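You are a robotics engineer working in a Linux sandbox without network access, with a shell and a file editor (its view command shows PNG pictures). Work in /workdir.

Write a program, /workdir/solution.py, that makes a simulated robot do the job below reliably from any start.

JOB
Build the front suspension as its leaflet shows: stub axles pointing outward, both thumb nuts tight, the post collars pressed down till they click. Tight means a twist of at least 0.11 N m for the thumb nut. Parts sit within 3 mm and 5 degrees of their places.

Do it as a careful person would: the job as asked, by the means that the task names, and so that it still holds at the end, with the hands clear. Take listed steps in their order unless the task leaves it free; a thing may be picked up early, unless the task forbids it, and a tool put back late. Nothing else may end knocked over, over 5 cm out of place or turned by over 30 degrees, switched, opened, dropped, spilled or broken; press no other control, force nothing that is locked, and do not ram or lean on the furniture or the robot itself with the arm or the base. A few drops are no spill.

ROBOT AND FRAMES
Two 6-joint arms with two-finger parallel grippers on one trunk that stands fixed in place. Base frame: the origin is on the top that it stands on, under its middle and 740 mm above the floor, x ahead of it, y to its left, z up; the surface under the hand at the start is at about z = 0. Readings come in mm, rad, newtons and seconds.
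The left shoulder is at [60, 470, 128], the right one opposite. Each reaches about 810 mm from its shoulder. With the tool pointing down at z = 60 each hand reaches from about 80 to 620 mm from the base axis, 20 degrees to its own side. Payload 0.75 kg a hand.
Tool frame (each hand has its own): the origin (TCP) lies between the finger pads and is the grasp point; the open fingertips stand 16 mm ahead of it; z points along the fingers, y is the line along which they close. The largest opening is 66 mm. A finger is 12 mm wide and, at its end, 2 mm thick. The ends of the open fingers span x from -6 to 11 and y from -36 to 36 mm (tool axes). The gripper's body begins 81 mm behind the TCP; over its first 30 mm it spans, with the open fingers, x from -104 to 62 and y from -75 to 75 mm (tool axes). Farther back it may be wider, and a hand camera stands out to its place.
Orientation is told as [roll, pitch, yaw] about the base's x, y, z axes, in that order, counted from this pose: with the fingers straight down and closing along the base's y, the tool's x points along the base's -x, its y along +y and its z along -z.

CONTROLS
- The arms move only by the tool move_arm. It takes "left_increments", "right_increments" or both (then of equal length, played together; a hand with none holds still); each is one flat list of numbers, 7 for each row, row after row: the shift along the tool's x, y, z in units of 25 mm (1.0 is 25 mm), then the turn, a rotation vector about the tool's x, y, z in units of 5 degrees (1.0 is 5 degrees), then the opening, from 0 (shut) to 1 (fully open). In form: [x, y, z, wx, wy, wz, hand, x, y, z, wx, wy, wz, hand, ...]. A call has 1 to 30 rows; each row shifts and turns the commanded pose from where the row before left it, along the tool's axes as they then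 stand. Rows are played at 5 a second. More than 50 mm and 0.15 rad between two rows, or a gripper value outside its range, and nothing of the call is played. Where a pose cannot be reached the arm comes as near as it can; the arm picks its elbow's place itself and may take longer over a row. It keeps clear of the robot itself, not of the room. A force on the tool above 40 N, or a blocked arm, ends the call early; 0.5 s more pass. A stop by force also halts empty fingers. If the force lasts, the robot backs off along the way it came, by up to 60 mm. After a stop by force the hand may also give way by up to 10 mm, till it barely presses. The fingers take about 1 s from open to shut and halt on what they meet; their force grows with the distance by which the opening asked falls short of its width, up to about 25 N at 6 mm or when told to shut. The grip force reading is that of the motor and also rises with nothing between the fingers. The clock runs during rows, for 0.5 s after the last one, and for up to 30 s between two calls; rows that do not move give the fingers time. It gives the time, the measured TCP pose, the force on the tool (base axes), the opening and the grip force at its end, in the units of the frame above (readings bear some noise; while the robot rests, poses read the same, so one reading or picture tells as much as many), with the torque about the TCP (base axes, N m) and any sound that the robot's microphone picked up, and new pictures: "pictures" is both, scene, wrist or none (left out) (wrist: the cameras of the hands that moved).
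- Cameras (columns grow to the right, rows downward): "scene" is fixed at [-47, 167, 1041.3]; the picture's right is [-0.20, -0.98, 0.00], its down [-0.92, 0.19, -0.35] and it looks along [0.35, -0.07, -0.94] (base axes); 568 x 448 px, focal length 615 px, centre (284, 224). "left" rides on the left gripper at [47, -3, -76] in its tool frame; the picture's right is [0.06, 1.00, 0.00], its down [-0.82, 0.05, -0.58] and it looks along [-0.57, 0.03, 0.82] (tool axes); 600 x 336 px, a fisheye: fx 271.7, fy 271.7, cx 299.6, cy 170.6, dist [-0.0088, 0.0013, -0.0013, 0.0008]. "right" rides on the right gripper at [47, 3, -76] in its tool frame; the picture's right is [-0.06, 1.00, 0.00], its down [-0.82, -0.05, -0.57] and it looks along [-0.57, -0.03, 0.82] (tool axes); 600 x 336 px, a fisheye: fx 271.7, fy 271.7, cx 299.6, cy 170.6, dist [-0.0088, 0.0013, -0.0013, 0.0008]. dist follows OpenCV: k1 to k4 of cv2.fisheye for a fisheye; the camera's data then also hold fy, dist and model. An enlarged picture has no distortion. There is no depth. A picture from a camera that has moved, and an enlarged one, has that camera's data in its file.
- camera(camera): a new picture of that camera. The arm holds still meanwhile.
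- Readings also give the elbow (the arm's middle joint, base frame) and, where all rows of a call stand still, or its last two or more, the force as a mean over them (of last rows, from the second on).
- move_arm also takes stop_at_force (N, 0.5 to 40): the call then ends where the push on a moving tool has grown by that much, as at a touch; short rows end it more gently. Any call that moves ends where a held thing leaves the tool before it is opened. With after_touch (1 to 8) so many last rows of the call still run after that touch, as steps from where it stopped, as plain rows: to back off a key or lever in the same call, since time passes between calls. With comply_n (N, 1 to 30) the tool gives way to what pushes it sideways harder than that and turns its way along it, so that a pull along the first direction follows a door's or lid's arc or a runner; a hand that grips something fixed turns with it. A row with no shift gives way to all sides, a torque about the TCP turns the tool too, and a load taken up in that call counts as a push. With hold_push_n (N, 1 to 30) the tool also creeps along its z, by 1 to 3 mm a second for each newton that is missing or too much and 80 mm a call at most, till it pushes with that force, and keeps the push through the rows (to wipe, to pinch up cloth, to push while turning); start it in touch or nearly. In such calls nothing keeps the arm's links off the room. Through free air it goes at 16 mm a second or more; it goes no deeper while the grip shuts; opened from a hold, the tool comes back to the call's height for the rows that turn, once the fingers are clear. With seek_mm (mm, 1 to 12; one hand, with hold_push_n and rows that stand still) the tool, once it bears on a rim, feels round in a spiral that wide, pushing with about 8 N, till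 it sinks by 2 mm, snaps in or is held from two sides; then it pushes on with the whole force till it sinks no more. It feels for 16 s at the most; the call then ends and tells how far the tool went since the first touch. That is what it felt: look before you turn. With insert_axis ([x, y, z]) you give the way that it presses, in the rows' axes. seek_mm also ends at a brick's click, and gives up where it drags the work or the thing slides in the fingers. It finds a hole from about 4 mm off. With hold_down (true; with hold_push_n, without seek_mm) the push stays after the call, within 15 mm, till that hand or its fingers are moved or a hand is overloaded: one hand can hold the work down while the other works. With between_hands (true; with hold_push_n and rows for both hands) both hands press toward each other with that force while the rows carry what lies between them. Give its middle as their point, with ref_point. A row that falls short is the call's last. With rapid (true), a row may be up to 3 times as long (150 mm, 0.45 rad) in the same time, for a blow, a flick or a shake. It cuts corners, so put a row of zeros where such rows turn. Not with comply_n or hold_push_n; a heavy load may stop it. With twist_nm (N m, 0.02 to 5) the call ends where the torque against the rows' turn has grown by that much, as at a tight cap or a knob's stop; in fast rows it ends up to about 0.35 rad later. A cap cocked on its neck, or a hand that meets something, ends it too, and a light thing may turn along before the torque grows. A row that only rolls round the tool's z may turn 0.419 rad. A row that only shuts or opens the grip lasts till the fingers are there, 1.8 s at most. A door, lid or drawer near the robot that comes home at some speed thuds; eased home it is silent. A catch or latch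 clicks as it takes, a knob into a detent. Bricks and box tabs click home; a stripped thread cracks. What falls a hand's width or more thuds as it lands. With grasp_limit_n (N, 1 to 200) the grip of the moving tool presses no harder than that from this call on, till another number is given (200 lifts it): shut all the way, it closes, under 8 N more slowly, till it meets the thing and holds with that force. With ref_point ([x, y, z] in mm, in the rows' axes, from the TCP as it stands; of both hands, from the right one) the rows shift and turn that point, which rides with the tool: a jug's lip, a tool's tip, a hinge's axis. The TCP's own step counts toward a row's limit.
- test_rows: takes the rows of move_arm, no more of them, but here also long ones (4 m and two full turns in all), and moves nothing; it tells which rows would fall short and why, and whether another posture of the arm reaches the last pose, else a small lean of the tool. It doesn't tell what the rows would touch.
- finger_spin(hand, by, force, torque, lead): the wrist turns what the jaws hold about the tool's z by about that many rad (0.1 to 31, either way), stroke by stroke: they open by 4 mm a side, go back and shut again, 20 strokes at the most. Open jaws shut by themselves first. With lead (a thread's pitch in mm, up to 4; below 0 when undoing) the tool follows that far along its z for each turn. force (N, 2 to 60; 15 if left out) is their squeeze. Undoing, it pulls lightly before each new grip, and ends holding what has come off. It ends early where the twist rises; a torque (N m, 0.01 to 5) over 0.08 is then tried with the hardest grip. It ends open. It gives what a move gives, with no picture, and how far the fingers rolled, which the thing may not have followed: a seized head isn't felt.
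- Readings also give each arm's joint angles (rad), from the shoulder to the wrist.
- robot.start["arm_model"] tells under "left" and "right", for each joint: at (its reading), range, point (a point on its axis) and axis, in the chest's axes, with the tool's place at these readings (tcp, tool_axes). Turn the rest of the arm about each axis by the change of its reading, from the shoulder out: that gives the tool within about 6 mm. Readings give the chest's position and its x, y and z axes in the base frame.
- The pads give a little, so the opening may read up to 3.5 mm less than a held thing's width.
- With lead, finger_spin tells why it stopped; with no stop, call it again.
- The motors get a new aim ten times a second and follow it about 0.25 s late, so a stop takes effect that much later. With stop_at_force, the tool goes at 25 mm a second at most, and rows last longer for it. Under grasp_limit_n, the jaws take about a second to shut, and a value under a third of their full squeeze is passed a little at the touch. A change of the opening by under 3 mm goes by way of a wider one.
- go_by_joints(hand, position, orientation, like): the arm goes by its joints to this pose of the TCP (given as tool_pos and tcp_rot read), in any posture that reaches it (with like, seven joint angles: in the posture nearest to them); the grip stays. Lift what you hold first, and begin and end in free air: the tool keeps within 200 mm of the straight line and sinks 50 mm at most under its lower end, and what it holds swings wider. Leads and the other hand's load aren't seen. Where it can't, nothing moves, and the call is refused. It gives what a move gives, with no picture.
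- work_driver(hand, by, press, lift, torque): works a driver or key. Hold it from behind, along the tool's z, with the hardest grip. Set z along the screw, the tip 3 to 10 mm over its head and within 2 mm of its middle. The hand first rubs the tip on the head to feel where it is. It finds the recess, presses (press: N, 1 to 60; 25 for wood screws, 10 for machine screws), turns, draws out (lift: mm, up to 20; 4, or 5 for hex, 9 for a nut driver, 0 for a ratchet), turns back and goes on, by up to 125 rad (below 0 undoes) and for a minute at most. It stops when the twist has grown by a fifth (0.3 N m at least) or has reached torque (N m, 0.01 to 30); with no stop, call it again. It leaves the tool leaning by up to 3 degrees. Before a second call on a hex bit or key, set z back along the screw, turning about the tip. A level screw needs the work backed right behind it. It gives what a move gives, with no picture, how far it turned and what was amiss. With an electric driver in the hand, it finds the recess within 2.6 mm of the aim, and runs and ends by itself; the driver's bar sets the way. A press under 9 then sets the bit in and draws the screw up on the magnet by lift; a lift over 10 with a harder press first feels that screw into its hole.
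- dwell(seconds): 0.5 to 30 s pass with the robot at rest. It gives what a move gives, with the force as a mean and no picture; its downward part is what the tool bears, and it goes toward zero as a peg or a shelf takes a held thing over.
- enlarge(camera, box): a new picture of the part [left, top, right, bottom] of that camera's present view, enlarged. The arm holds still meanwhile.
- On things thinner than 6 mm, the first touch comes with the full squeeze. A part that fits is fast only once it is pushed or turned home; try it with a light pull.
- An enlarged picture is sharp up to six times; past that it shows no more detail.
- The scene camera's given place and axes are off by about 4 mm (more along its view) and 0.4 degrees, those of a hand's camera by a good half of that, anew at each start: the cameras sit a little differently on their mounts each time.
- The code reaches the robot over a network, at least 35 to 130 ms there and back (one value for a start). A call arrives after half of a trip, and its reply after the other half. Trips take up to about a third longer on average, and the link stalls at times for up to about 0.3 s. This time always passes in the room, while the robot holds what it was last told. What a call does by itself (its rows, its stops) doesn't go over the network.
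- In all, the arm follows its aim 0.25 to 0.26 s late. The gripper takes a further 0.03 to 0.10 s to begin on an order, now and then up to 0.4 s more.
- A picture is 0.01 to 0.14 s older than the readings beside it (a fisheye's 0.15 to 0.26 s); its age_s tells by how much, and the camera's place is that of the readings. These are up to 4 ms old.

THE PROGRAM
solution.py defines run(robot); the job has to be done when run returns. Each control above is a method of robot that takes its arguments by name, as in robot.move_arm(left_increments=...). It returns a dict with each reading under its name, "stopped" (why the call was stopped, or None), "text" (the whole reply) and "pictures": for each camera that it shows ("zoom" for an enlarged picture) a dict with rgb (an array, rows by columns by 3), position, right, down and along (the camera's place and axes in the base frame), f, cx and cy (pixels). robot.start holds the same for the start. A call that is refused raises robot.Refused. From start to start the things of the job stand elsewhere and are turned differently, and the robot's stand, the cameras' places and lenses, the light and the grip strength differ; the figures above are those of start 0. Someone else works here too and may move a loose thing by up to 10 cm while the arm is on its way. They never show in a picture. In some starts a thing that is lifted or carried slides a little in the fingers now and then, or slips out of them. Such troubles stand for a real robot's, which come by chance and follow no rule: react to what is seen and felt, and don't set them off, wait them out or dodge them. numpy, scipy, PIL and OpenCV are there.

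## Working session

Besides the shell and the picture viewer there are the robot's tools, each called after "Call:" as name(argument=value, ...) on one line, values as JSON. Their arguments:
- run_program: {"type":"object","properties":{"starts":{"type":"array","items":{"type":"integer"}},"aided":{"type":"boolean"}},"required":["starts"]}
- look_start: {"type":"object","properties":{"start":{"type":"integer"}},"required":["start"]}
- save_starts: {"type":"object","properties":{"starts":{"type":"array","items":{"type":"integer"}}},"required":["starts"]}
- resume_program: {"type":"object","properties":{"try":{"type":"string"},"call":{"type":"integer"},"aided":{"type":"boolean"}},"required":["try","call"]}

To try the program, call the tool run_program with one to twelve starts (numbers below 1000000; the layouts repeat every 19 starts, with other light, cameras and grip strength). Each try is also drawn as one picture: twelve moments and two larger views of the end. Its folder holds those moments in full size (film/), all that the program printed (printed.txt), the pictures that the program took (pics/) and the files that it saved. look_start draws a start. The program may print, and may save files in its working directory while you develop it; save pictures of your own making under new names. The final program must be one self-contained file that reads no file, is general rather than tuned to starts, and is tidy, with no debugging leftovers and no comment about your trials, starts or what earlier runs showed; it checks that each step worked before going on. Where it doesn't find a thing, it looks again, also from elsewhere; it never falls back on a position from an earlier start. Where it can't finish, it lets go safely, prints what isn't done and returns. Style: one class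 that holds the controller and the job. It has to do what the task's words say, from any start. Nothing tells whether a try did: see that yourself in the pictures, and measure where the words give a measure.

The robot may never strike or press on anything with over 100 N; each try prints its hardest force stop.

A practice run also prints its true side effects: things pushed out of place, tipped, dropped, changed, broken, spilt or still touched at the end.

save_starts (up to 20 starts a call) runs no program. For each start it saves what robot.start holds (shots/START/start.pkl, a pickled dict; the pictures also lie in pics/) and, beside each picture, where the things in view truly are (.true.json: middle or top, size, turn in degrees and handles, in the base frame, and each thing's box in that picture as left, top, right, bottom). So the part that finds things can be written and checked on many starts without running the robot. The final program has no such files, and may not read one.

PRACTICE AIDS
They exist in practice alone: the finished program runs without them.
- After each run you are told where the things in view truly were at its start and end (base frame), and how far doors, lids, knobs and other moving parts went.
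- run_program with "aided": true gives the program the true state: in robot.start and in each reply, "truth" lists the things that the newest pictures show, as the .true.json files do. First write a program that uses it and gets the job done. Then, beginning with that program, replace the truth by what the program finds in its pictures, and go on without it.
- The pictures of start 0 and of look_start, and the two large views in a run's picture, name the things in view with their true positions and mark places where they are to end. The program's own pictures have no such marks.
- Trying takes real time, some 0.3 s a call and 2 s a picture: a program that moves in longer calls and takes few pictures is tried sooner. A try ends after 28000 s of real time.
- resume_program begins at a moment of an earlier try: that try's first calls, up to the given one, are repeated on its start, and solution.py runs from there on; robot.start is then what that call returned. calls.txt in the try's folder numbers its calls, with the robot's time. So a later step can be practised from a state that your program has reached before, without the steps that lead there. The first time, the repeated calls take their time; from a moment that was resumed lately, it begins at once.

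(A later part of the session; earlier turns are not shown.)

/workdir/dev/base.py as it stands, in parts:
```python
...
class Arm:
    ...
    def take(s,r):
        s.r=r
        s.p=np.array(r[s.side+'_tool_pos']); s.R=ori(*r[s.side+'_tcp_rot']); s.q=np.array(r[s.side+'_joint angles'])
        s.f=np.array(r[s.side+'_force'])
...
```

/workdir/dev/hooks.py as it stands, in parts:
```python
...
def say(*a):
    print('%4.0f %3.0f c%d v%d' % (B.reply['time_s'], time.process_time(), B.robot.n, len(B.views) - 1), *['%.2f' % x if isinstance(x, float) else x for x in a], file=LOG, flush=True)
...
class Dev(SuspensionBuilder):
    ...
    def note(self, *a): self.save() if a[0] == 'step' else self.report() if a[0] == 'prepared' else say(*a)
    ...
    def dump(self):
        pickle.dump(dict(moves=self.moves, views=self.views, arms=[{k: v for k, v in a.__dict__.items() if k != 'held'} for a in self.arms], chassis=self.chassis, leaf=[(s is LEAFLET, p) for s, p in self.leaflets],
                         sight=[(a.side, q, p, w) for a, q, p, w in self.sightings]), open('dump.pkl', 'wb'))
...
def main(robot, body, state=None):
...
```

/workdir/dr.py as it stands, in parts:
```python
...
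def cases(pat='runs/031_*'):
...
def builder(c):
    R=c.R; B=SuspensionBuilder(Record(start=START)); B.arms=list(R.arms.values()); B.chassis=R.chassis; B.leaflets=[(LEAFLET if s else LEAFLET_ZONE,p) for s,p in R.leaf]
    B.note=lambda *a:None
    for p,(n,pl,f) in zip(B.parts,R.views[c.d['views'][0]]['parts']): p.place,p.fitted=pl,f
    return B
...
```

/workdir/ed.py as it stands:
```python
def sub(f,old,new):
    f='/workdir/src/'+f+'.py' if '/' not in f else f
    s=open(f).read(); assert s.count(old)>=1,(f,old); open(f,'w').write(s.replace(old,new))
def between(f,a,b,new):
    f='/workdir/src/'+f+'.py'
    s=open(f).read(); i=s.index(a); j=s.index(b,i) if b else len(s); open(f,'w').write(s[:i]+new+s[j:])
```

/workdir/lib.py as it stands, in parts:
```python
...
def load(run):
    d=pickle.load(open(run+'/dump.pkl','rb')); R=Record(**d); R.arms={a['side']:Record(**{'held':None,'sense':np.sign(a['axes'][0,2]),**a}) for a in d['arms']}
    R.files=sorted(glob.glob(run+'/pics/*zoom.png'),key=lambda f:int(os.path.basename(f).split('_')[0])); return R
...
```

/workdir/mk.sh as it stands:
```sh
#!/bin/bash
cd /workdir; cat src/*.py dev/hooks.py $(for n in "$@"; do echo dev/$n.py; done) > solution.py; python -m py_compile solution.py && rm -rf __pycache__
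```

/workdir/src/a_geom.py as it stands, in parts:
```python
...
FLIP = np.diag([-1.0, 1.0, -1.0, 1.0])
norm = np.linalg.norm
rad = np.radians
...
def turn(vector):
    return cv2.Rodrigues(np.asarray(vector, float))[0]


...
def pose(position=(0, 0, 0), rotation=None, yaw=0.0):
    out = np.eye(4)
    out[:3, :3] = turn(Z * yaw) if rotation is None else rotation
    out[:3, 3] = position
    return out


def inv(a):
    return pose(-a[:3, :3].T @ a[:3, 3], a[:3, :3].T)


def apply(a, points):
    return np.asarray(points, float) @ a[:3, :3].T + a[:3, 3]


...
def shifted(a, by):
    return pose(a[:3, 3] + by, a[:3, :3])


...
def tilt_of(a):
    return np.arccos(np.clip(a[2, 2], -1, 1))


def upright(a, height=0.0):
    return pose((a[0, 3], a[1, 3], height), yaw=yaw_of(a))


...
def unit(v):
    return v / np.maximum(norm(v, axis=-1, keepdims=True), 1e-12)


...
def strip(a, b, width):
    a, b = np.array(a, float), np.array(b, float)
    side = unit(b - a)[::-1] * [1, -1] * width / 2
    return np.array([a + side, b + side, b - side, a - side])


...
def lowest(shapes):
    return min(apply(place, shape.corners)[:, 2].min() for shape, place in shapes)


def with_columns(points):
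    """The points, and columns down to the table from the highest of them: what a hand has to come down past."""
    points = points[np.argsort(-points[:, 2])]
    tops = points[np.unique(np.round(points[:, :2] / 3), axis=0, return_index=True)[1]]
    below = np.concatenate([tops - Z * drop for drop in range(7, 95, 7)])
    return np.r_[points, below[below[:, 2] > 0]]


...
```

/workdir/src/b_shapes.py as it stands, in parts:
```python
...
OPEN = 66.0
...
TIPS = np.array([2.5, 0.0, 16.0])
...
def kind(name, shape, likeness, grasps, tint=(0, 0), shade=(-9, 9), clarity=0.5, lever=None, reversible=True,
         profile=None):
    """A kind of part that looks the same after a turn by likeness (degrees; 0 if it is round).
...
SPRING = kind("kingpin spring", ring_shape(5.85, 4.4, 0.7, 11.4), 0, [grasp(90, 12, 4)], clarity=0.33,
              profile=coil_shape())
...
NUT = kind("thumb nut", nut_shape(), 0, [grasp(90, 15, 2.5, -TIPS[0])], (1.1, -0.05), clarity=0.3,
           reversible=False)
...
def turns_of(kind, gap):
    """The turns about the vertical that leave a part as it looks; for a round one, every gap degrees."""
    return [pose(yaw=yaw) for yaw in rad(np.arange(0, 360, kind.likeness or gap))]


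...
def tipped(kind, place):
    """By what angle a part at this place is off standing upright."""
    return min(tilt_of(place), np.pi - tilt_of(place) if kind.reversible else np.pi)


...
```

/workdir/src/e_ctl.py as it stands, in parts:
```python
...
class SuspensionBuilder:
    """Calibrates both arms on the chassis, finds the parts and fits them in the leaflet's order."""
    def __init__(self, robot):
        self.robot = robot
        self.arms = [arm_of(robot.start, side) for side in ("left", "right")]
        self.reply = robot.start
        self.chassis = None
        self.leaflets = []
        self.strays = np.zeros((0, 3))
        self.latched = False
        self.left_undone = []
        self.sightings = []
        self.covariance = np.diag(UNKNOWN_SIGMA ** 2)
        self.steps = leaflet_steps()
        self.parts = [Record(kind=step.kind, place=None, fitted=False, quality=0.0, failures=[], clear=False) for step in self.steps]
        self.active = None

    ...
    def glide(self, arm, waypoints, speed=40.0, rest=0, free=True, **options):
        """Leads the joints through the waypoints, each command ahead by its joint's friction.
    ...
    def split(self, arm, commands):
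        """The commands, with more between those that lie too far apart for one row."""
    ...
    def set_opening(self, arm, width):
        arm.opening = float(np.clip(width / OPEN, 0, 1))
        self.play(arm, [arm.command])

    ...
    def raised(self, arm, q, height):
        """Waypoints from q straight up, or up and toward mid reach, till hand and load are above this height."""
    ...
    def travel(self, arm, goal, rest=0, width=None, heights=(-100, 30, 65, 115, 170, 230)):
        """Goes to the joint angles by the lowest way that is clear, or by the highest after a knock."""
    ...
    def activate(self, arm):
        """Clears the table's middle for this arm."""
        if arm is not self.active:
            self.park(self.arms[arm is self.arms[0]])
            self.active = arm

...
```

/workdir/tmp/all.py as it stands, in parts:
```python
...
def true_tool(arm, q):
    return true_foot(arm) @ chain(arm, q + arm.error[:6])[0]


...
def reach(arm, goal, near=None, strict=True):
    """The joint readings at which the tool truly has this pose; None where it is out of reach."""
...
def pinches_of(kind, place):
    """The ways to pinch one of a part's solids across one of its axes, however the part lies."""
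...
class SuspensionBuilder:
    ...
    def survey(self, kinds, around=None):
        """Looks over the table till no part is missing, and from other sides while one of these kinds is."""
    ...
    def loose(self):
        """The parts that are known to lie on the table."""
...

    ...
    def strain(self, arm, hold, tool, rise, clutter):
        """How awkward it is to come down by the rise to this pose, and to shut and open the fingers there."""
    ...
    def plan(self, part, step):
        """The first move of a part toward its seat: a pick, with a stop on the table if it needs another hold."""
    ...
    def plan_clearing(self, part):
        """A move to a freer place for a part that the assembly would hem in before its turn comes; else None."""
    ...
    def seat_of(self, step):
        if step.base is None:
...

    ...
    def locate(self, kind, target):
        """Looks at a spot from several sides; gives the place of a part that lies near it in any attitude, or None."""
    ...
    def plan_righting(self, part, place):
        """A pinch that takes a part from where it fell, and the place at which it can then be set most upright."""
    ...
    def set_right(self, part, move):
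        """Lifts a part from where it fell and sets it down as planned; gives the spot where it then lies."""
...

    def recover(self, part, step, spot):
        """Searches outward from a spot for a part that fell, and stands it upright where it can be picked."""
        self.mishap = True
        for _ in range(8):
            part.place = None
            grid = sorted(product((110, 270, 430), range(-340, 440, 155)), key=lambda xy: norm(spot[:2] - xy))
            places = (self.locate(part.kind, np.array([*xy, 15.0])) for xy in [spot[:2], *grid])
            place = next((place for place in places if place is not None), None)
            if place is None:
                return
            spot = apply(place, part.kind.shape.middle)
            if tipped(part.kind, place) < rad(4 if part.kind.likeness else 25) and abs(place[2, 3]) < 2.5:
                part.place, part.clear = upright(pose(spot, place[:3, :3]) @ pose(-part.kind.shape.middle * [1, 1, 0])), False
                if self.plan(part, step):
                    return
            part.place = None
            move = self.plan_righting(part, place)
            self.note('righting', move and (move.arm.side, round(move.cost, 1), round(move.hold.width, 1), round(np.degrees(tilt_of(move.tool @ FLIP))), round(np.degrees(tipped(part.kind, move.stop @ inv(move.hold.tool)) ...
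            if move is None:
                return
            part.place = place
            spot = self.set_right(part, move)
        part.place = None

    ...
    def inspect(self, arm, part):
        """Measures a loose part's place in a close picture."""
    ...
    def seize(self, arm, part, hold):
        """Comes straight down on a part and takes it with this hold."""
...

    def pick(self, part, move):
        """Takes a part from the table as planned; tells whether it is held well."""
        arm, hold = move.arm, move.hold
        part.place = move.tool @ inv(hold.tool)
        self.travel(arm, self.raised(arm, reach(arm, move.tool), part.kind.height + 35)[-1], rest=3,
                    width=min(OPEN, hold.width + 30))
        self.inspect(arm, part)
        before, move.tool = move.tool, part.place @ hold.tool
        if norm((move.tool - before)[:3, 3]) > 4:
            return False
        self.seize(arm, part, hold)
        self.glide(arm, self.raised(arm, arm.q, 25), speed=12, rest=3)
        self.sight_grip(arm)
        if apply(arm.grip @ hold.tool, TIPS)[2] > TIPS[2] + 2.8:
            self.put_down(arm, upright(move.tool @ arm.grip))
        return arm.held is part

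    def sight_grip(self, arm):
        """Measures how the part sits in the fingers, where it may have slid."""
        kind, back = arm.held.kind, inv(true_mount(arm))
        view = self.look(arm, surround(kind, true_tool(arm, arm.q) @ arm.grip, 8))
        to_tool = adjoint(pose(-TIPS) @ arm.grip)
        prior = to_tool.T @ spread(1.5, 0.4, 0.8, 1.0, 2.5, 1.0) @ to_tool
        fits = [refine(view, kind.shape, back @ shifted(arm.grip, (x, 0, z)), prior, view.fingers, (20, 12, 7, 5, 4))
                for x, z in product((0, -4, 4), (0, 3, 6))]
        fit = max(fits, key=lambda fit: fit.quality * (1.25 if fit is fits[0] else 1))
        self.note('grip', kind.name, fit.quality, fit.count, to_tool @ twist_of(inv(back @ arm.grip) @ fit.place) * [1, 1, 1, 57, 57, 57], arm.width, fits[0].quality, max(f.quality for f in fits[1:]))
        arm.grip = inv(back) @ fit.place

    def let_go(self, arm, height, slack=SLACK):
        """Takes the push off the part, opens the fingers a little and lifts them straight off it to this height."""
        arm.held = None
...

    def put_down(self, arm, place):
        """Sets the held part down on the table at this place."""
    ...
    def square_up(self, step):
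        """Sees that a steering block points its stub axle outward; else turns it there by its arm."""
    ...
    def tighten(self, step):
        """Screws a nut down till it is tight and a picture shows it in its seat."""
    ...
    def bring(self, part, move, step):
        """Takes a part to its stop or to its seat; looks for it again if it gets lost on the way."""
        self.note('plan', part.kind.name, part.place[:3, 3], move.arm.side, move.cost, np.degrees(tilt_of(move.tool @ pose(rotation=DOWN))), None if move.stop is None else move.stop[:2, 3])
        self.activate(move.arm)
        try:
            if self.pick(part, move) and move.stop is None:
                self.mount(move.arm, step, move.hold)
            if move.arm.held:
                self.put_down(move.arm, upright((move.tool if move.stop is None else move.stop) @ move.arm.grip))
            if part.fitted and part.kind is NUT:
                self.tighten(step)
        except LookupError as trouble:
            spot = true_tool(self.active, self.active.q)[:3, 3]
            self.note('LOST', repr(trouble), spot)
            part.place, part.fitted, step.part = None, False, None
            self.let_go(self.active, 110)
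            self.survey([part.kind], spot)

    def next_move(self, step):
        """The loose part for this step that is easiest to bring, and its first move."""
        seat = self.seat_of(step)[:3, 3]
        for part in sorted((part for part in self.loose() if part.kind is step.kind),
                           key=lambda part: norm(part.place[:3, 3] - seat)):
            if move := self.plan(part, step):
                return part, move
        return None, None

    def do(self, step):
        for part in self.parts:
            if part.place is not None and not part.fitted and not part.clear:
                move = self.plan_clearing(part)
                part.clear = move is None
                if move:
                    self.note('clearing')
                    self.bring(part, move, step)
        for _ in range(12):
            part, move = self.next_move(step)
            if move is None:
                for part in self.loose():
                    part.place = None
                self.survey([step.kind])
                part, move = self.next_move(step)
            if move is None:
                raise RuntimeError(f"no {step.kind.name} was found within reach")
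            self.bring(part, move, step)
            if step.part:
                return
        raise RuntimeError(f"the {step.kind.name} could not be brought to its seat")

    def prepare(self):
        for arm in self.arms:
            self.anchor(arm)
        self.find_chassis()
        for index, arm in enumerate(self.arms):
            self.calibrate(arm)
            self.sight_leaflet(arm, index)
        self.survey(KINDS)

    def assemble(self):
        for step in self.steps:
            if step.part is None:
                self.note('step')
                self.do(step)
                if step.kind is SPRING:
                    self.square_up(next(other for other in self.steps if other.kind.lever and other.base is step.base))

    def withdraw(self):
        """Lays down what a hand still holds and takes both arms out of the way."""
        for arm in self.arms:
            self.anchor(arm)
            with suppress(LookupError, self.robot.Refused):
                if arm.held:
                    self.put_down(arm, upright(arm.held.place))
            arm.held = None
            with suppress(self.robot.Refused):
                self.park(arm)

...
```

```bash
cd /workdir; cat src/c_view.py; cat ed.py sm.py
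```

```text
# ---------------------------------------------------------------- finding shapes in pictures

def view_of(picture):
    """An enlarged picture with its colour gradients."""
    smooth = cv2.GaussianBlur(picture["rgb"].astype(np.float32), (0, 0), 0.8)
    level = np.sqrt((cv2.blur(smooth.mean(2), (5, 5)) + 25) / 125)[..., None]
    dx = cv2.Sobel(smooth, cv2.CV_32F, 1, 0, scale=1 / 8) / level
    dy = cv2.Sobel(smooth, cv2.CV_32F, 0, 1, scale=1 / 8) / level
    return Record(smooth=smooth, dx=dx, dy=dy, grain=max(0.35, float(np.median(np.sqrt((dx ** 2).mean(2))))),
                  f=picture["f"], centre=np.array([picture["cx"], picture["cy"]]) - 0.5,
                  size=np.array(smooth.shape[1::-1]), maps={})


def project(view, points):
    return view.f * points[..., :2] / np.maximum(points[..., 2:], 1e-3) + view.centre


def rays(view, pixels):
    pixels = np.asarray(pixels, float)
    return np.concatenate([(pixels - view.centre) / view.f, np.ones(pixels.shape[:-1] + (1,))], -1)


def visible(view, points, others=(), margin=3):
    """Which of the points (camera frame) lie in the picture with none of the other shapes before them."""
    pixels = project(view, points)
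    keep = ((pixels > margin) & (pixels < view.size - 1 - margin)).all(-1) & (points[:, 2] > 10)
    for shape, place in others:
        index = np.flatnonzero(keep)
        keep[index[hidden_by(shape, place, points[index])]] = False
    return keep


def trace(view, shape, place, others=(), margin=3):
    """The visible edge samples: indices, pixels, normals in the picture, weights."""
    seen, contour = edges_of(shape, inv(place)[:3, 3])
    points = apply(place, shape.point[seen])
    keep = visible(view, points, others, margin)
    seen, contour, points = seen[keep], contour[keep], points[keep]
    pixels = project(view, points)
    step = project(view, points + 0.1 * shape.tangent[seen] @ place[:3, :3].T) - pixels
    length = np.minimum(1, norm(step, axis=1) * points[:, 2] / view.f * 12)
    return seen, pixels, unit(step)[:, ::-1] * [1, -1], shape.weight[seen] * length * np.where(contour, 1, 0.7)


def peaks(view, pixels, normals, reach):
    """Offsets and strengths of the clearest edges that cross each normal."""
    steps = np.arange(-reach - 1, reach + 2)
    along = normals[:, ::-1] * [1, -1]
    gx = gy = 0
    for side in (-1.5, 0, 1.5):
        grid = ((pixels + side * along)[:, None] + steps[:, None] * normals[:, None]).astype(np.float32)
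        gx = gx + cv2.remap(view.dx, grid, None, cv2.INTER_LINEAR) / 3
        gy = gy + cv2.remap(view.dy, grid, None, cv2.INTER_LINEAR) / 3
    nx, ny = normals.astype(np.float32).T[..., None, None]
    across, askew = (np.sqrt(np.einsum("ijk,ijk->ij", g, g) / 3) for g in (gx * nx + gy * ny, gx * ny - gy * nx))
    before, here, after = across[:, :-2], across[:, 1:-1], across[:, 2:]
    floor = cv2.morphologyEx(across, cv2.MORPH_OPEN, np.ones((1, 11)))
    strength = np.where((here >= before) & (here > after), here - (1.2 * askew + floor)[:, 1:-1], 0).clip(0)
    offset = steps[1:-1] + 0.5 * (before - after) / np.minimum(before - 2 * here + after, -1e-6)
    best = np.argsort(-strength, 1)[:, :5]
    strength = np.take_along_axis(strength, best, 1) ** 2
    return np.take_along_axis(offset, best, 1), strength / (strength + (2.5 * view.grain) ** 2)


def slopes(view, shape, place, seen, normals):
    """How far each sample moves along its normal for a twist of the shape in its own frame."""
    points = apply(place, shape.point[seen])
    rate = np.c_[normals, -(normals * points[:, :2]).sum(1) / points[:, 2]] * view.f / points[:, 2:]
    rate = rate @ place[:3, :3]
    return np.c_[rate, np.cross(shape.point[seen], rate)]


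def refine(view, shape, place, prior, others=(), reaches=(10, 5, 4), anchor=None):
    """Draws the shape on to the picture's edges while the prior holds it near the anchor.

    Gives its place in the camera's frame, the information on it, the share of its edges found and their amount.
    """
    anchor = place if anchor is None else anchor
    for reach in reaches:
        seen, pixels, normals, weight = trace(view, shape, place, others)
        if len(seen) < 12:
            return Record(place=anchor, information=prior, quality=0.0, count=0.0)
        offset, strength = peaks(view, pixels, normals, reach)
        slope = slopes(view, shape, place, seen, normals)
        away, step = twist_of(inv(anchor) @ place), np.zeros(6)
        for sigma in np.geomspace(reach / 2.2, max(0.8, reach / 5), 6):
            miss = offset - (slope @ step)[:, None]
            belief = strength * np.exp(-0.5 * (miss / sigma) ** 2)
            total = belief.sum(1)
            trust = weight * total / (total + 0.25) / (2.5 * sigma) ** 2
            information = prior + slope.T @ (slope * trust[:, None])
            pull = slope.T @ (trust * (belief * miss).sum(1) / (total + 1e-9))
            step += np.linalg.solve(information, pull - prior @ (away + step))
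        place = place @ twist(step)
    return Record(place=place, information=information, quality=float(weight @ belief.max(1) / weight.sum()),
                  count=weight.sum())


def sharp_edges(view):
    """How clearly each pixel lies on a sharp edge (0 to 1), and twice the direction of that edge's normal."""
    if "sharp" not in view.maps:
        xx, yy, xy = (cv2.GaussianBlur((a * b).mean(2), (0, 0), 1.0)
                      for a, b in ((view.dx, view.dx), (view.dy, view.dy), (view.dx, view.dy)))
        strength = np.sqrt(np.sqrt((xx - yy) ** 2 + 4 * xy ** 2))
        strength = cv2.morphologyEx(strength, cv2.MORPH_TOPHAT, np.ones((9, 9))) ** 2
        view.maps["sharp"] = strength / (strength + (2.5 * view.grain) ** 2), np.arctan2(2 * xy, xx - yy)
    return view.maps["sharp"]


def edge_maps(view, shrink, pad):
    """Coarse maps of how near a sharp edge of each of twelve directions is."""
    if (shrink, pad) not in view.maps:
        strength, direction = sharp_edges(view)
        maps = []
        for k in range(12):
            layer = strength * np.exp(6 * (np.cos(direction - k * np.pi / 6) - 1)).astype(np.float32)
            layer = cv2.dilate(layer, np.ones((shrink, shrink)), anchor=(0, 0))[::shrink, ::shrink]
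            maps.append(np.pad(cv2.GaussianBlur(layer, (0, 0), 0.7), pad, constant_values=0.15))
        view.maps[shrink, pad] = np.array(maps)
    return view.maps[shrink, pad]


def slide(view, shape, place, others=(), reach=40, shrink=3):
    """Shifts the shape across the line of sight to where its edges match best; gives the score and the place."""
    _, pixels, normals, weight = trace(view, shape, place, others, margin=-reach // 2)
    if len(pixels) < 12:
        return 0.0, place
    total = np.cumsum(weight)
    pick = np.searchsorted(total, (np.arange(160) + 0.5) / 160 * total[-1])
    span = int(np.ceil(reach / shrink))
    pad = 32 * (span // 16 + 1) + 2
    layer = np.round(np.arctan2(normals[pick, 1], normals[pick, 0]) * 12 / np.pi).astype(int) % 12
    column, row = (np.floor((pixels[pick] + 0.5) / shrink).astype(int) + pad - span).T
    windows = np.lib.stride_tricks.sliding_window_view(edge_maps(view, shrink, pad), (2 * span + 1,) * 2, (1, 2))
    score = windows[layer, row, column].mean(0)
    down, right = np.unravel_index(score.argmax(), score.shape)
    shift = np.array([right - span, down - span, 0]) * shrink / view.f * apply(place, shape.middle)[2]
    return float(score.max()), shifted(place, shift)


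def grounded(camera, place, height=0.0):
    """The place (camera frame) moved along the line of sight till it is at this height."""
    eye, spot = camera[:3, 3], apply(camera, place[:3, 3])
    return shifted(place, place[:3, 3] * (height - spot[2]) / (spot[2] - eye[2]))


def coarseness(pixels):
    """The step of a coarse search about so many pixels wide, and the reaches with which to refine what it finds."""
    shrink = int(np.clip(np.round(pixels), 2, 8))
    return shrink, [size for size in (24, 16, 10, 7) if size < 3.3 * shrink] + [5, 4]


def hunt(view, camera, shape, guesses, prior, reach, tries=2):
    """The best fit of a shape that stands near one of the guesses (base frame); reach is in mm."""
    back = inv(camera)
    scale = view.f / apply(back, guesses[0][:3, 3])[2]
    shrink, reaches = coarseness(scale * shape.radius / 25)
    found = sorted((slide(view, shape, back @ guess, view.fingers, int(reach * scale), shrink) for guess in guesses),
                   key=lambda item: -item[0])
    return max((refine(view, shape, grounded(camera, place, guesses[0][2, 3]), prior, view.fingers, reaches)
                for _, place in found[:tries]), key=lambda fit: fit.quality)


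def table_points(view, camera, height):
    """Where the rays of every third pixel come down to this height (camera frame)."""
    lines = rays(view, np.stack(np.meshgrid(*(np.arange(1, size, 3) for size in view.size)), -1))
    return lines * ((height - camera[2, 3]) / np.minimum(lines @ camera[2, :3], -0.1))[..., None]


def uncovered(view, camera, others):
    """Which of every third pixel show the table, well off the other shapes."""
    table = table_points(view, camera, -2)
    shown = visible(view, table.reshape(-1, 3), others, 0).reshape(table.shape[:2])
    return cv2.erode(shown.astype(np.uint8), np.ones((5, 5)))


def patches(view, camera, others):
    """The groups of sharp edges on the free table, each as its points (camera frame)."""
    sharp = (cv2.dilate(sharp_edges(view)[0], np.ones((3, 3)))[1::3, 1::3] > 0.55) * uncovered(view, camera, others)
    labels = cv2.connectedComponents(cv2.dilate(sharp, np.ones((3, 3))))[1] * sharp
    counts, points = np.bincount(labels.ravel()), table_points(view, camera, 4)
    return [points[labels == k] for k in range(1, len(counts)) if counts[k] > 10]


def tint_of(view, shape, place):
    """Logarithms of the red and blue to green, and of the brightness, of a shape's top against the table round it."""
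    def colour(points):
        pixels = project(view, apply(place, points)).astype(np.float32)[None]
        return np.log(np.median(cv2.remap(view.smooth, pixels, None, cv2.INTER_LINEAR,
                                          borderMode=cv2.BORDER_REPLICATE)[0], 0) + 8)
    red, green, blue = colour(shape.top) - colour(np.c_[circle(shape.radius + 9, *shape.middle[:2]), np.zeros(24)])
    return np.array([red - green, blue - green, (red + green + blue) / 3])


def single_out(view, kind, screens):
    """Keeps only those sharp edges that have this kind's hue and lie neither on a screen nor on a known shape."""
    keep = cv2.resize(uncovered(view, view.camera, screens), view.size.tolist(), interpolation=cv2.INTER_NEAREST)
    for k, (shape, place) in enumerate(view.known):
        column, row = np.round(trace(view, shape, place, view.known[:k] + view.known[k + 1:])[1]).astype(int).T
        keep[row, column] = 0
    colour = np.log(view.smooth + 8)
    colour -= np.median(colour, (0, 1))
    hue = has_hue(kind, colour[..., [0, 2]] - colour[..., 1:2]).astype(np.uint8)
    strength, direction = sharp_edges(view)
    view.maps = {"sharp": (strength * cv2.erode(keep, np.ones((5, 5))) * cv2.dilate(hue, np.ones((5, 5))), direction)}


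def about_middle(shape, shift, tilt):
    """Information that holds a shape's middle within so many mm and its attitude within so many degrees."""
    to_middle = adjoint(pose(-shape.middle))
    return to_middle.T @ spread(*[shift] * 3, *[tilt] * 3) @ to_middle


def tumbled(views, kind, target, reach):
    """The likeliest places of a part that lies in any attitude near the target, each with its quality.

    The first picture suggests them; the others tell how far away they are, and how well they fit.
    """
    view, shape, back = views[0], kind.profile, inv(views[0].camera)
    scale = view.f / apply(back, target)[2]
    shrink, reaches = coarseness(scale * shape.radius / 18)

    def match(place, views, pixels):
        return sum(slide(view, shape, inv(view.camera) @ place, view.fingers, pixels, shrink)[0] for view in views)

    fits = []
    for attitude in attitudes_of(kind):
        guesses = [back @ pose(target, turn(Z * yaw) @ attitude) @ pose(-shape.middle)
                   for yaw in rad(np.arange(0, 360, 9 if kind.likeness else 15))]
        found = sorted((slide(view, shape, guess, (), int(reach * scale), shrink) for guess in guesses),
                       key=lambda item: -item[0])
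        fits += [refine(view, shape, place, about_middle(shape, 10, 15), view.fingers, reaches)
                 for _, place in found[:3 if kind.likeness else 12]]
    places = []
    for fit in sorted(fits, key=lambda fit: -fit.quality * fit.count ** 0.5 * match(view.camera @ fit.place, [view], shrink)):
        corners = apply(view.camera @ fit.place, shape.corners)
        if not kind.likeness or all(distance(shape, place, corners).max() > 2.5 for place in places[:14]):
            places.append(view.camera @ fit.place)
    for place in places[:14]:
        ray, bottom = apply(place, shape.middle) - view.camera[:3, 3], lowest([(shape, place)])
        along = [shifted(place, ray / ray[2] * (height - bottom)) for height in range(0, 60, 5)]
        yield triangulate(views, shape, max(along, key=lambda place: match(place, views[1:], 2 * shrink)), reaches)


def triangulate(views, shape, place, reaches):
    """Draws a shape on to the edges of several pictures at once; gives the share of them found, and its place."""
    for reach in [*reaches, 4]:
        fits = [refine(view, shape, inv(view.camera) @ place, about_middle(shape, 20, 30),
                       view.known if reach < 7 else view.fingers, (reach,)) for view in views]
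        pull = sum(fit.information @ twist_of(inv(place) @ view.camera @ fit.place) for fit, view in zip(fits, views))
        place = place @ twist(np.linalg.solve(sum(fit.information for fit in fits), pull))
    found = wanted = 1e-6
    for view in views:
        fit = refine(view, shape, inv(view.camera) @ place, about_middle(shape, 0.3, 0.5), view.known, (4,))
        found += fit.quality * fit.count
        wanted += 0.7 * fit.count + 0.3 * trace(view, shape, inv(view.camera) @ place, margin=-999)[3].sum() + 1
    return found / wanted, place


def sub(f,old,new):
    f='/workdir/src/'+f+'.py' if '/' not in f else f
    s=open(f).read(); assert s.count(old)>=1,(f,old); open(f,'w').write(s.replace(old,new))
def between(f,a,b,new):
    f='/workdir/src/'+f+'.py'
    s=open(f).read(); i=s.index(a); j=s.index(b,i) if b else len(s); open(f,'w').write(s[:i]+new+s[j:])
import sys,re
for run in sys.argv[1:]:
    L=open(run+'/log.txt').read().split('\n'); print('==',run)
    out=[];t0=0
    for l in L:
        if not l.strip(): continue
        w=l.split()
        if not w[0].isdigit(): print(l[:200]); continue
        t=int(w[0]); k=w[4]
        if k=='SAVED': out.append('| %d'%t)
        elif k=='plan': out.append(w[5][:2]+w[6][:2]+('>' if not l.endswith('None') else ''))
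        elif k=='engage': out.append('e')
        elif k=='stroke': out.append(('s' if w[-2]=='0.08' else 'w') if l.endswith('False') else {'0.08':'S','0.12':'t'}.get(w[-2],'T'))
        elif k=='off': out.append('o')
        elif k=='tighten': out.append('t'+w[5][0])
        elif k=='clearing': out.append('CLR')
        elif k=='LOST': out.append('LOST(%s)'%l.split("'")[1][4:])
        elif k=='surveyed;': out.append('srv%d%s'%(t,l.split('missing')[1].strip(' []')))
        elif k=='STOP' and 'torque grew' not in l: out.append('STOP(%s)'%('force' if 'limit' in l else 'left' if 'left the' in l else 'reach'))
        elif k=='SOUND': out.append('*'+l.split('heard: ')[1].split("'")[0])
        elif k=='grasp': out.append('g')
        elif k=='CRASH': out.append('CRASH')
    print(re.sub(r' (?=[eosSwtTg]\b)','',' '.join(out)))
```

```bash
cd /workdir; cat lib.py; cat > pr.py <<'E'
from dr import *
import sys,time
res={**pickle.load(open('tmp/mo0.pkl','rb')),**pickle.load(open('tmp/mo1.pkl','rb'))}
out={}
for n,c in enumerate(sorted(cases(),key=lambda c:c.kind.name)):
    if n%2!=int(sys.argv[1]) or res.get(c.name) is None: continue
    if sys.argv[2:] and not any(a in c.kind.name or a==c.name for a in sys.argv[2:]): continue
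    B=builder(c); place=res[c.name]; t0=time.time()
    part=next(p for p in B.parts if p.kind is c.kind and p.place is None)
    H=list(pinches_of(c.kind,place)); t1=time.time()
    m=B.plan_righting(part,place)
    loc=apply(inv(B.chassis)@place,c.kind.shape.middle)
    print('%-12s %s t%3.0f'%(c.kind.name[:12],c.name,np.degrees(tilt_of(place))),np.round(loc).astype(int),len(H),
      m and '%s c%.1f w%.1f lean%.0f -> %.0f lean%.0f'%(m.arm.side[0],m.cost,m.hold.width,np.degrees(tilt_of(m.tool@FLIP)),np.degrees(tipped(c.kind,m.stop@inv(m.hold.tool))),np.degrees(tilt_of(m.stop@FLIP))),'%.0fs'%(time.time()-t0),flush=True)
    out[c.name]=m and (m.tool,m.hold.width,m.stop,m.hold.tool); pickle.dump(out,open('tmp/pr%s.pkl'%sys.argv[1],'wb'))
E
export OMP_NUM_THREADS=1; (timeout 500 python pr.py 0 > tmp/pr0.txt 2>&1 &) ; timeout 500 python pr.py 1 > tmp/pr1.txt 2>&1; sleep 5; sort tmp/pr0.txt tmp/pr1.txt
```

```text
import os,glob,pickle,json
os.environ.setdefault('OMP_NUM_THREADS','1')
open('/workdir/tmp/all.py','w').write(_s:=''.join(open(f).read() for f in sorted(glob.glob('/workdir/src/*.py')))); exec(compile(_s,'/workdir/tmp/all.py','exec'))
from PIL import Image
np.set_printoptions(precision=2,suppress=True,linewidth=220)
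def loadpic(f):
    d=json.load(open(f.replace('.png','.json')));d['rgb']=np.array(Image.open(f).convert('RGB'));return d
def load(run):
    d=pickle.load(open(run+'/dump.pkl','rb')); R=Record(**d); R.arms={a['side']:Record(**{'held':None,'sense':np.sign(a['axes'][0,2]),**a}) for a in d['arms']}
    R.files=sorted(glob.glob(run+'/pics/*zoom.png'),key=lambda f:int(os.path.basename(f).split('_')[0])); return R
def getview(R,k):
    p=loadpic(R.files[k]); v=view_of(p); m=R.views[k]; v.rgb=p['rgb']; v.arm=R.arms[m['side']]; v.q=m['q']; v.meta=m
    v.fingers=fingers_at(inv(true_mount(v.arm)),m['width']); v.camera=true_tool(v.arm,v.q)@true_mount(v.arm); return v
def draw(v,items,scale=2):
    im=cv2.resize(v.rgb,None,fx=scale,fy=scale,interpolation=cv2.INTER_CUBIC)
    for k,it in enumerate(items):
        sh,pl=it[:2]; oth=it[2] if len(it)>2 else ()
        seen,px,n,w=trace(v,sh,pl,oth)
        for p,ww in zip((px+0.5)*scale-0.5,w):
            if ww>0.1: cv2.circle(im,(int(round(p[0])),int(round(p[1]))),0 if scale<2 else 1,[(0,255,0),(255,0,255),(0,255,255),(255,255,0)][k%4],-1)
    return im
bumper plate 81/4 t 22 [-26 -64  18] 162 None 1s
bumper plate 82/3 t  6 [-19 -82   7] 162 r c7.8 w20.0 lean45 -> 11 lean30 2s
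bumper plate 83/1 t  2 [-159  -12    3] 156 r c2.9 w20.0 lean2 -> 0 lean0 4s
cross brace  78/4 t 22 [56  4  7] 156 l c5.1 w16.0 lean22 -> 0 lean0 2s
cross brace  79/2 t 90 [111 -73   7] 168 None 2s
cross brace  81/0 t  2 [-37   8  26] 156 None 2s
foam bumper  81/3 t  0 [-156   -9   10] 136 r c1.2 w42.3 lean0 -> 0 lean0 12s
foam bumper  82/2 t 91 [-93  55  20] 168 l c11.5 w21.8 lean1 -> 55 lean35 18s
foam bumper  83/0 t 90 [-39  35  44] 168 r c13.2 w21.8 lean0 -> 55 lean35 7s
kingpin spri 76/2 t 75 [-10 -92   4] 262 l c5.3 w11.7 lean31 -> 0 lean45 3s
kingpin spri 77/2 t 92 [-74 122   4] 260 None 1s
kingpin spri 77/3 t 88 [-43 -88   4] 266 r c7.5 w10.3 lean31 -> 17 lean45 4s
kingpin spri 78/1 t 23 [-11 -73   7] 490 r c7.8 w11.1 lean49 -> 13 lean30 5s
kingpin spri 86/3 t 87 [-5 81  6] 266 l c6.5 w11.7 lean34 -> 12 lean45 6s
kingpin spri 87/4 t 14 [  1 101   8] 486 l c2.9 w11.7 lean2 -> 1 lean15 13s
left steerin 77/0 t117 [13 58 48] 354 l c16.5 w4.8 lean31 -> 55 lean35 9s
left steerin 84/4 t  1 [38 90  9] 298 l c3.9 w14.0 lean1 -> 1 lean0 5s
left steerin 85/4 t158 [50 93  4] 298 l c21.3 w10.2 lean15 -> 134 lean30 7s
left steerin 87/2 t158 [37 91  4] 300 l c20.2 w10.5 lean23 -> 106 lean45 6s
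lower wishbo 84/2 t 91 [  2 114  23] 706 l c6.6 w14.0 lean30 -> 16 lean45 25s
lower wishbo 84/3 t  8 [  15 -122   27] 600 r c3.0 w46.0 lean2 -> 8 lean0 26s
lower wishbo 85/2 t  7 [-28 119  27] 604 l c2.8 w46.0 lean0 -> 7 lean0 32s
lower wishbo 85/3 t 90 [   4 -191   16] 690 r c6.8 w14.0 lean33 -> 15 lean45 32s
lower wishbo 86/1 t 12 [-22 -24  52] 584 l c4.6 w46.0 lean19 -> 12 lean0 16s
lower wishbo 87/0 t  1 [ 25 142  23] 584 l c2.1 w46.0 lean0 -> 1 lean0 22s
lower wishbo 87/1 t  0 [ -13 -118   23] 580 l c2.0 w46.0 lean0 -> 0 lean0 25s
post collar  82/4 t  8 [-109  -10    5] 478 r c2.7 w15.0 lean8 -> 0 lean0 12s
post collar  83/2 t  3 [-73  20  28] 486 l c2.6 w15.0 lean3 -> 1 lean0 10s
post collar  83/3 t  1 [-73  20  28] 486 l c2.5 w15.0 lean0 -> 1 lean0 10s
right steeri 76/0 t 89 [ 23 -84  17] 390 l c14.2 w5.0 lean16 -> 44 lean30 7s
right steeri 77/1 t  6 [   6 -120    7] 300 r c4.4 w14.0 lean2 -> 5 lean0 6s
right steeri 86/2 t  1 [ 12 -99   8] 300 r c3.9 w14.0 lean1 -> 0 lean0 6s
riser block  84/0 t 89 [-3 94  7] 224 l c10.5 w46.0 lean15 -> 31 lean45 11s
riser block  84/1 t  0 [-20 -52   9] 200 None 3s
riser block  85/0 t 91 [  8 129   7] 224 l c5.7 w46.0 lean30 -> 14 lean45 12s
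riser block  85/1 t 92 [  8 128   8] 224 l c5.6 w46.0 lean30 -> 13 lean45 12s
thumb nut    79/3 t 87 [98 48  9] 232 l c13.3 w16.0 lean12 -> 57 lean30 3s
thumb nut    79/4 t  3 [-25 -73   5] 412 r c5.8 w16.0 lean30 -> 12 lean15 5s
thumb nut    80/3 t 90 [117  66   8] 224 l c7.3 w16.0 lean31 -> 15 lean45 4s
thumb nut    81/1 t179 [12 -6 29] 410 None 3s
thumb nut    81/2 t 56 [ 4  8 31] 240 None 2s
thumb nut    82/0 t  8 [ 20 109   6] 438 l c4.8 w16.0 lean15 -> 7 lean0 8s
thumb nut    82/1 t  3 [  57 -165   13] 414 r c3.3 w16.0 lean3 -> 0 lean0 17s
upper wishbo 76/3 t  1 [-25 102   3] 492 l c10.6 w10.7 lean15 -> 0 lean15 4s
upper wishbo 77/4 t  9 [-99 162  10] 508 l c4.6 w14.0 lean9 -> 0 lean0 12s
upper wishbo 78/2 t 12 [62 67  7] 490 l c6.1 w10.7 lean19 -> 2 lean15 7s
upper wishbo 78/3 t 23 [-55 -72  18] 516 r c4.3 w10.7 lean0 -> 8 lean15 11s
upper wishbo 79/0 t 82 [11 98 25] 652 l c15.0 w8.0 lean17 -> 55 lean35 13s
upper wishbo 79/1 t 10 [ -25 -125   10] 504 r c5.3 w14.0 lean10 -> 1 lean0 9s
upper wishbo 80/0 t  1 [-13 122   4] 492 l c5.6 w14.0 lean15 -> 1 lean15 6s
upper wishbo 80/1 t 28 [  0 -94  40] 488 l c5.1 w46.0 lean21 -> 4 lean15 10s
```

```bash
cd /workdir; grep -h -B3 "slipped" runs/*/log.txt | cut -c1-220 | tail -40; grep -l "slipped" runs/*/log.txt; grep -c "" runs/029_*/log.txt | head -3; python sm.py runs/029_start70 runs/029_start6[01]
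```

```text
 705 102 c354 v92 grip upper wishbone 0.59 272.22 [-0.02 -0.05 -0.32  0.31  1.03  0.98] 13.30
 708 103 c355 v92 STOP move_arm stopped in row 10 (left hand): the held thing left the tool; the commanded pose is now the measured one []
 708 103 c355 v92 SOUND ['heard: thud'] {}
 708 103 c355 v92 LOST LookupError('the upper wishbone slipped out of the hand') [284.79  94.5  138.88]
--
 186  55 c70 v27 engage 0 0 [0.26 0.29 2.85 0.26 0.3  2.82]
 187  55 c71 v27 sink 5 [-0.89 -0.5  -4.33 -0.89 -0.47 -4.29] [11.65, -14.83, 2.82]
 190  55 c72 v27 STOP move_arm stopped in row 12 (left hand): the held thing left the tool; the commanded pose is now the measured one []
 190  55 c72 v27 LOST LookupError('the riser block slipped out of the hand') [370.15  40.21 100.04]
--
 855  85 c489 v87 grasp 13.30 [ 0.64 -0.64 -0.88 -0.    0.23 -0.1 ] 33.00
 858  85 c492 v88 grip upper wishbone 0.59 292.59 [ 0.36  0.02 -0.67  0.8   0.68  0.15] 12.90 0.59 0.55
 861  85 c493 v88 STOP move_arm stopped in row 10 (right hand): the held thing left the tool; the commanded pose is now the measured one []
 862  85 c494 v88 LOST LookupError('the upper wishbone slipped out of the hand') [370.69 -93.22 102.69]
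runs/022_start49/log.txt
runs/022_start55/log.txt
runs/029_start70/log.txt
runs/029_start59/log.txt:203
runs/029_start60/log.txt:321
runs/029_start62/log.txt:351
== runs/029_start70
srv141 | 141 CLR kisp>g ribl>g riblge | 268 riblg LOST(fingers have not closed on the riser block) srv296 riblge | 348 lowi>g lowige | 442 lowigee | 510 lestge | 563 ristge | 612 kisp>g kispge | 713 kispg LOST(fingers have not closed on the kingpin spring) srv743 kispge | 798 upwige | 838 upwig STOP(left) LOST(upper wishbone slipped out of the hand) srv1350'upper wishbone' srv1817'upper wishbone'
== runs/029_start60
srv168 | 168 riblge | 224 riblge | 275 lowige | 326 lowige | 382 lestge | 437 ristge | 483 kispge | 541 kispge | 591 upwige | 641 upwige | 693 crbrge | 736 thnuge tlwwwwwwwwwTT | 981 thnuge trwwwwwwwwwTT | 1219 fobuge | 1284 buplge | 1329 pocoge *snap | 1385 pocogee *snap
```

```bash
cd /workdir; python - <<'E'
from ed import *
sub('e_ctl','''        self.latched = False
        self.left_undone''','''        self.latched = False
        self.mishap = False
        self.left_undone''')
between('h_job','    def pick(self, part, move):','    def sight_grip','''    def take(self, part, move):
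        """Grips a part on the table as planned; tells whether it still lay near enough to its place for that."""
        arm, hold = move.arm, move.hold
        part.place = move.tool @ inv(hold.tool)
        self.travel(arm, self.raised(arm, reach(arm, move.tool), part.kind.height + 35)[-1], rest=3,
                    width=min(OPEN, hold.width + 30))
        self.inspect(arm, part)
        before, move.tool = move.tool, part.place @ hold.tool
        if norm((move.tool - before)[:3, 3]) <= 4:
            self.seize(arm, part, hold)
        return arm.held is part

    def lift(self, move):
        """Lifts the gripped part and tells whether it is held well; else sets it down again."""
        arm = move.arm
        self.glide(arm, self.raised(arm, arm.q, 25), speed=12, rest=3)
        self.sight_grip(arm)
        if apply(arm.grip @ move.hold.tool, TIPS)[2] > TIPS[2] + 2.8:
            self.put_down(arm, upright(move.tool @ arm.grip))
        return arm.held is not None

''')
between('h_job','        self.activate(move.arm)\n        try:','    def next_move','''        self.activate(move.arm)
        taken = False
        try:
            taken = self.take(part, move)
            if taken and self.lift(move) and move.stop is None:
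                self.mount(move.arm, step, move.hold)
            if move.arm.held:
                self.put_down(move.arm, upright((move.tool if move.stop is None else move.stop) @ move.arm.grip))
            if part.fitted and part.kind is NUT:
                self.tighten(step)
        except LookupError as trouble:
            spot = true_tool(self.active, self.active.q)[:3, 3]
            self.note('LOST', repr(trouble), spot)
            part.place, part.fitted, step.part = None, False, None
            self.let_go(self.active, 110)
            if not taken and len(part.failures) < 3:
                self.survey([part.kind], spot)
            if part.place is None:
                self.recover(part, step, spot)

''')
between('h_job','    def do(self, step):','    def prepare','''    def clear_way(self, step):
        """Moves aside the parts that the assembly would hem in before their turn."""
        for part in self.parts:
            if part.place is not None and not part.fitted and not part.clear:
                move = self.plan_clearing(part)
                part.clear = move is None
                if move:
                    self.note('clearing')
                    self.bring(part, move, step)

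    def do(self, step):
        """Brings a part to this step's seat; where none can be picked, searches the table anew."""
        self.clear_way(step)
        for _ in range(16):
            part, move = self.next_move(step)
            if move is None:
                for part in self.loose():
                    part.place = None
                self.survey([step.kind])
                part, move = self.next_move(step)
            if move is None:
                part = next(part for part in self.parts if part.kind is step.kind and not part.fitted)
                self.recover(part, step, (self.chassis if part.place is None else part.place)[:3, 3])
            else:
                self.bring(part, move, step)
            if step.part:
                return
        raise RuntimeError(f"the {step.kind.name} could not be brought to its seat")

''')
between('h_job','    def assemble','    def withdraw','''    def assemble(self):
        """Takes the leaflet's steps; squares a steering block once its spring is on, and again if anything fell."""
        blocks = [step for step in self.steps if step.kind.lever]
        for step in self.steps:
            if step.part is None:
                self.note('step')
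                self.do(step)
                if step.kind is SPRING:
                    self.square_up(next(block for block in blocks if block.base is step.base))
        for block in blocks if self.mishap else []:
            self.square_up(block)

''')
between('g_rescue','    def recover(','','''    def seek(self, part, spot):
        """The place of a lost part: near the spot, else upright anywhere, else fallen ever farther off."""
        part.place = None
        grid = sorted(product((110, 270, 430), range(-340, 440, 155)), key=lambda xy: norm(spot[:2] - xy))
        for count, xy in enumerate([spot[:2], *grid]):
            place = self.locate(part.kind, np.array([*xy, 15.0]))
            if place is None and count == 4:
                self.survey([part.kind], spot)
                place, part.place = part.place, None
            if place is not None:
                return place
        raise RuntimeError(f"the {part.kind.name} was not found")

    def recover(self, part, step, spot):
        """Searches outward from a spot for a part that fell, and stands it upright where it can be picked."""
        kind, self.mishap = part.kind, True
        for _ in range(8):
            place = self.seek(part, spot)
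            if tipped(kind, place) < rad(25 if kind is SPRING else 5) and abs(lowest([(kind.shape, place)])) < 2.5:
                middle = kind.shape.middle * [1, 1, 0]
                part.place = upright(pose(apply(place, kind.shape.middle), place[:3, :3]) @ pose(-middle))
                part.clear = False
                if self.plan(part, step):
                    return
                part.place = None
            move = self.plan_righting(part, place)
            self.note('righting', move and (move.arm.side, round(move.cost, 1), round(move.hold.width, 1), round(np.degrees(tilt_of(move.tool @ FLIP))), round(np.degrees(tipped(part.kind, move.stop @ inv(move.hold.tool)))), move.stop[:3, 3]))
            if move is None:
                break
            part.place = place
            spot = self.set_right(part, move)
        part.place = None
        raise RuntimeError(f"the {kind.name} lies where or how it cannot be picked")

''')
E
cat > dev/x_drop2.py <<'E'
START = int(os.getcwd().split('start')[-1])
RNG = np.random.default_rng(START)
PLAN = [(0, 1, 2, 3), (1, 2, 4), (2, 3, 5), (3, 4, 6), (4, 5, 7), (5, 6, 8), (6, 7, 9), (7, 8, 10), (8, 9, 10), (9, 10, 11), (10, 11, 13), (0, 4, 8)][START % 12]
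TODO = set(PLAN)
def mount(b, arm, step, hold):
    k = next(k for k, s in enumerate(b.steps) if s is step)
    if k not in TODO:
        return SuspensionBuilder.mount(b, arm, step, hold)
    TODO.discard(k)
    part, clutter = arm.held, with_columns(b.clutter())
    kind, seat = part.kind, b.seat_of(step)
    spin = min(turns_of(kind, 10), key=lambda spin: b.strain(arm, hold, seat @ spin @ hold.tool, Z * (step.entry + 6), clutter))
    tool = seat @ spin @ inv(arm.grip)
    hover = reach(arm, shifted(tool, Z * (step.entry + 12) - 10 * unit(tool[:3, 0] * [1, 1, 0])), strict=False)
    now, goal = true_tool(arm, arm.q), true_tool(arm, hover)
    back = RNG.choice([30, 60, 90]) + (60 if k >= 10 else 0)
    q = reach(arm, shifted(goal, unit((now - goal)[:3, 3] * [1, 1, 0]) * back + Z * 15), hover, strict=False)
    b.travel(arm, q, rest=1)
    held = true_tool(arm, arm.q) @ arm.grip
    arm.held = None
    b.set_opening(arm, arm.width + 6)
    b.set_opening(arm, 0)
    say('DROP', kind.name, held[:3, 3], back)
    raise LookupError("the %s was dropped" % kind.name)
def seek(b, part, spot):
    place = SuspensionBuilder.seek(b, part, spot)
    T = [t for t in b.robot.camera(camera=b.active.side).get('truth', []) if t['name'] == part.kind.name]
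    say('TRUE', apply(place, part.kind.shape.middle), np.degrees(tilt_of(place)), [(t['centre'], t['tilt']) for t in T])
    return place
def do(b, step):
    if not TODO:
        raise RuntimeError('test over')
    SuspensionBuilder.do(b, step)
def body(b):
    Dev.mount, Dev.seek, Dev.do = mount, seek, do
    try:
        b.prepare(); b.note('prepared')
        b.assemble()
    except RuntimeError as e:
        say('END', str(e)); print('END', e)
        if 'test over' in str(e):
            for s in b.steps:
                if s.kind.lever and s.part: b.square_up(s)
    b.withdraw()
    print(b.left_undone)
def run(robot): main(robot, body)
E
python - <<'E'
import re
s=open('/workdir/sm.py').read()
s=s.replace("        elif k=='CRASH'","""        elif k=='DROP': out.append('DROP')
        elif k=='located': out.append('loc'+w[-1].strip(')'))
        elif k=='righting': out.append('R(%s)'%' '.join(w[5:10]).replace('np.float64','').replace("'",'').replace('(','').replace(')','').replace(',',''))
        elif k=='END': out.append('END '+' '.join(w[5:]))
        elif k=='CRASH'""")
open('/workdir/sm.py','w').write(s)
E
./mk.sh x_drop2; python -c "
import ast,sys
exec(open('/workdir/lib.py').read())
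print('ok')"
```

```text
ok
```

```bash
cd /workdir; cat > mock.py <<'E'
from dr import *
import sys,time
res={**pickle.load(open('tmp/mo0.pkl','rb')),**pickle.load(open('tmp/mo1.pkl','rb'))}
for n,c in enumerate(sorted(cases(),key=lambda c:c.kind.name)):
    if res.get(c.name) is None or c.name not in sys.argv[1:]: continue
    B=builder(c); place=res[c.name]
    part=next(p for p in B.parts if p.kind is c.kind and p.place is None)
    m=B.plan_righting(part,place); part.place=place
    log=[]
    def play(arm,commands,**o):
        for q in commands:
            arm.command=q; arm.q=q.copy(); t=true_tool(arm,q)
            arm.width=max(arm.opening*OPEN,m.hold.width if arm is m.arm else 0)
        log.append((arm.side[0],len(commands),np.round(t[:3,3]).astype(int).tolist(),round(np.degrees(tilt_of(t@FLIP))),round(arm.width)))
        return ''
    for a in B.arms: a.band=np.zeros((2,6))+[[-1e-5],[1e-5]]
    B.play=play; B.sight_grip=lambda arm:None; B.reply={'left_gripper_force':0,'right_gripper_force':0}
    print(c.name,c.kind.name,B.set_right(part,m)); print(log)
E
export OMP_NUM_THREADS=1; timeout 400 python mock.py 76/2 85/0 85/4 78/3
```

```text
76/2 kingpin spring [170.32  80.55   6.01]
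[('r', 2, [340, -390, 200], 0, 24), ('l', 16, [349, 8, 34], 31, 20), ('l', 4, [349, 8, 34], 31, 20), ('l', 7, [356, 16, 19], 31, 20), ('l', 4, [355, 16, 18], 31, 20), ('l', 1, [355, 16, 18], 31, 12), ('l', 6, [350, 8, 35], 31, 12), ('l', 11, [342, 22, 122], 31, 12), ('l', 18, [176, 89, 34], 45, 12), ('l', 7, [175, 89, 18], 45, 12), ('l', 2, [176, 89, 18], 45, 12), ('l', 1, [176, 89, 18], 45, 23), ('l', 7, [177, 88, 44], 45, 23)]
85/4 left steering block [277.32 172.07   5.33]
[('r', 2, [340, -390, 200], 0, 66), ('l', 18, [375, 117, 40], 15, 18), ('l', 4, [375, 117, 40], 15, 18), ('l', 7, [372, 120, 22], 15, 18), ('l', 1, [372, 120, 22], 15, 10), ('l', 6, [376, 117, 42], 15, 10), ('l', 10, [376, 116, 123], 14, 10), ('l', 15, [278, 178, 35], 30, 10), ('l', 7, [277, 178, 19], 30, 10), ('l', 2, [278, 178, 20], 30, 10), ('l', 1, [278, 178, 20], 30, 21), ('l', 8, [278, 177, 67], 30, 21)]
85/0 riser block [129.48  80.3    6.04]
[('r', 2, [340, -390, 200], 0, 66), ('l', 30, [328, 161, 37], 30, 54), ('l', 4, [328, 161, 37], 30, 54), ('l', 7, [328, 151, 21], 30, 54), ('l', 4, [327, 152, 21], 30, 54), ('l', 1, [327, 152, 21], 30, 46), ('l', 6, [329, 162, 38], 30, 46), ('l', 10, [330, 162, 122], 30, 46), ('l', 25, [121, 85, 34], 45, 46), ('l', 7, [121, 85, 18], 45, 46), ('l', 2, [121, 85, 18], 45, 46), ('l', 1, [121, 85, 18], 45, 57), ('l', 7, [121, 84, 44], 45, 57)]
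78/3 upper wishbone [150.36 -68.4    8.52]
[('l', 7, [340, 390, 200], 0, 66), ('r', 17, [303, 38, 52], 0, 19), ('r', 4, [303, 38, 52], 0, 19), ('r', 7, [304, 38, 33], 0, 19), ('r', 1, [304, 38, 33], 0, 11), ('r', 6, [303, 38, 54], 0, 11), ('r', 10, [304, 39, 134], 1, 11), ('r', 19, [157, -68, 38], 15, 11), ('r', 7, [157, -68, 22], 15, 11), ('r', 2, [158, -68, 23], 15, 11), ('r', 1, [158, -68, 23], 15, 22), ('r', 7, [158, -67, 51], 15, 22)]
```

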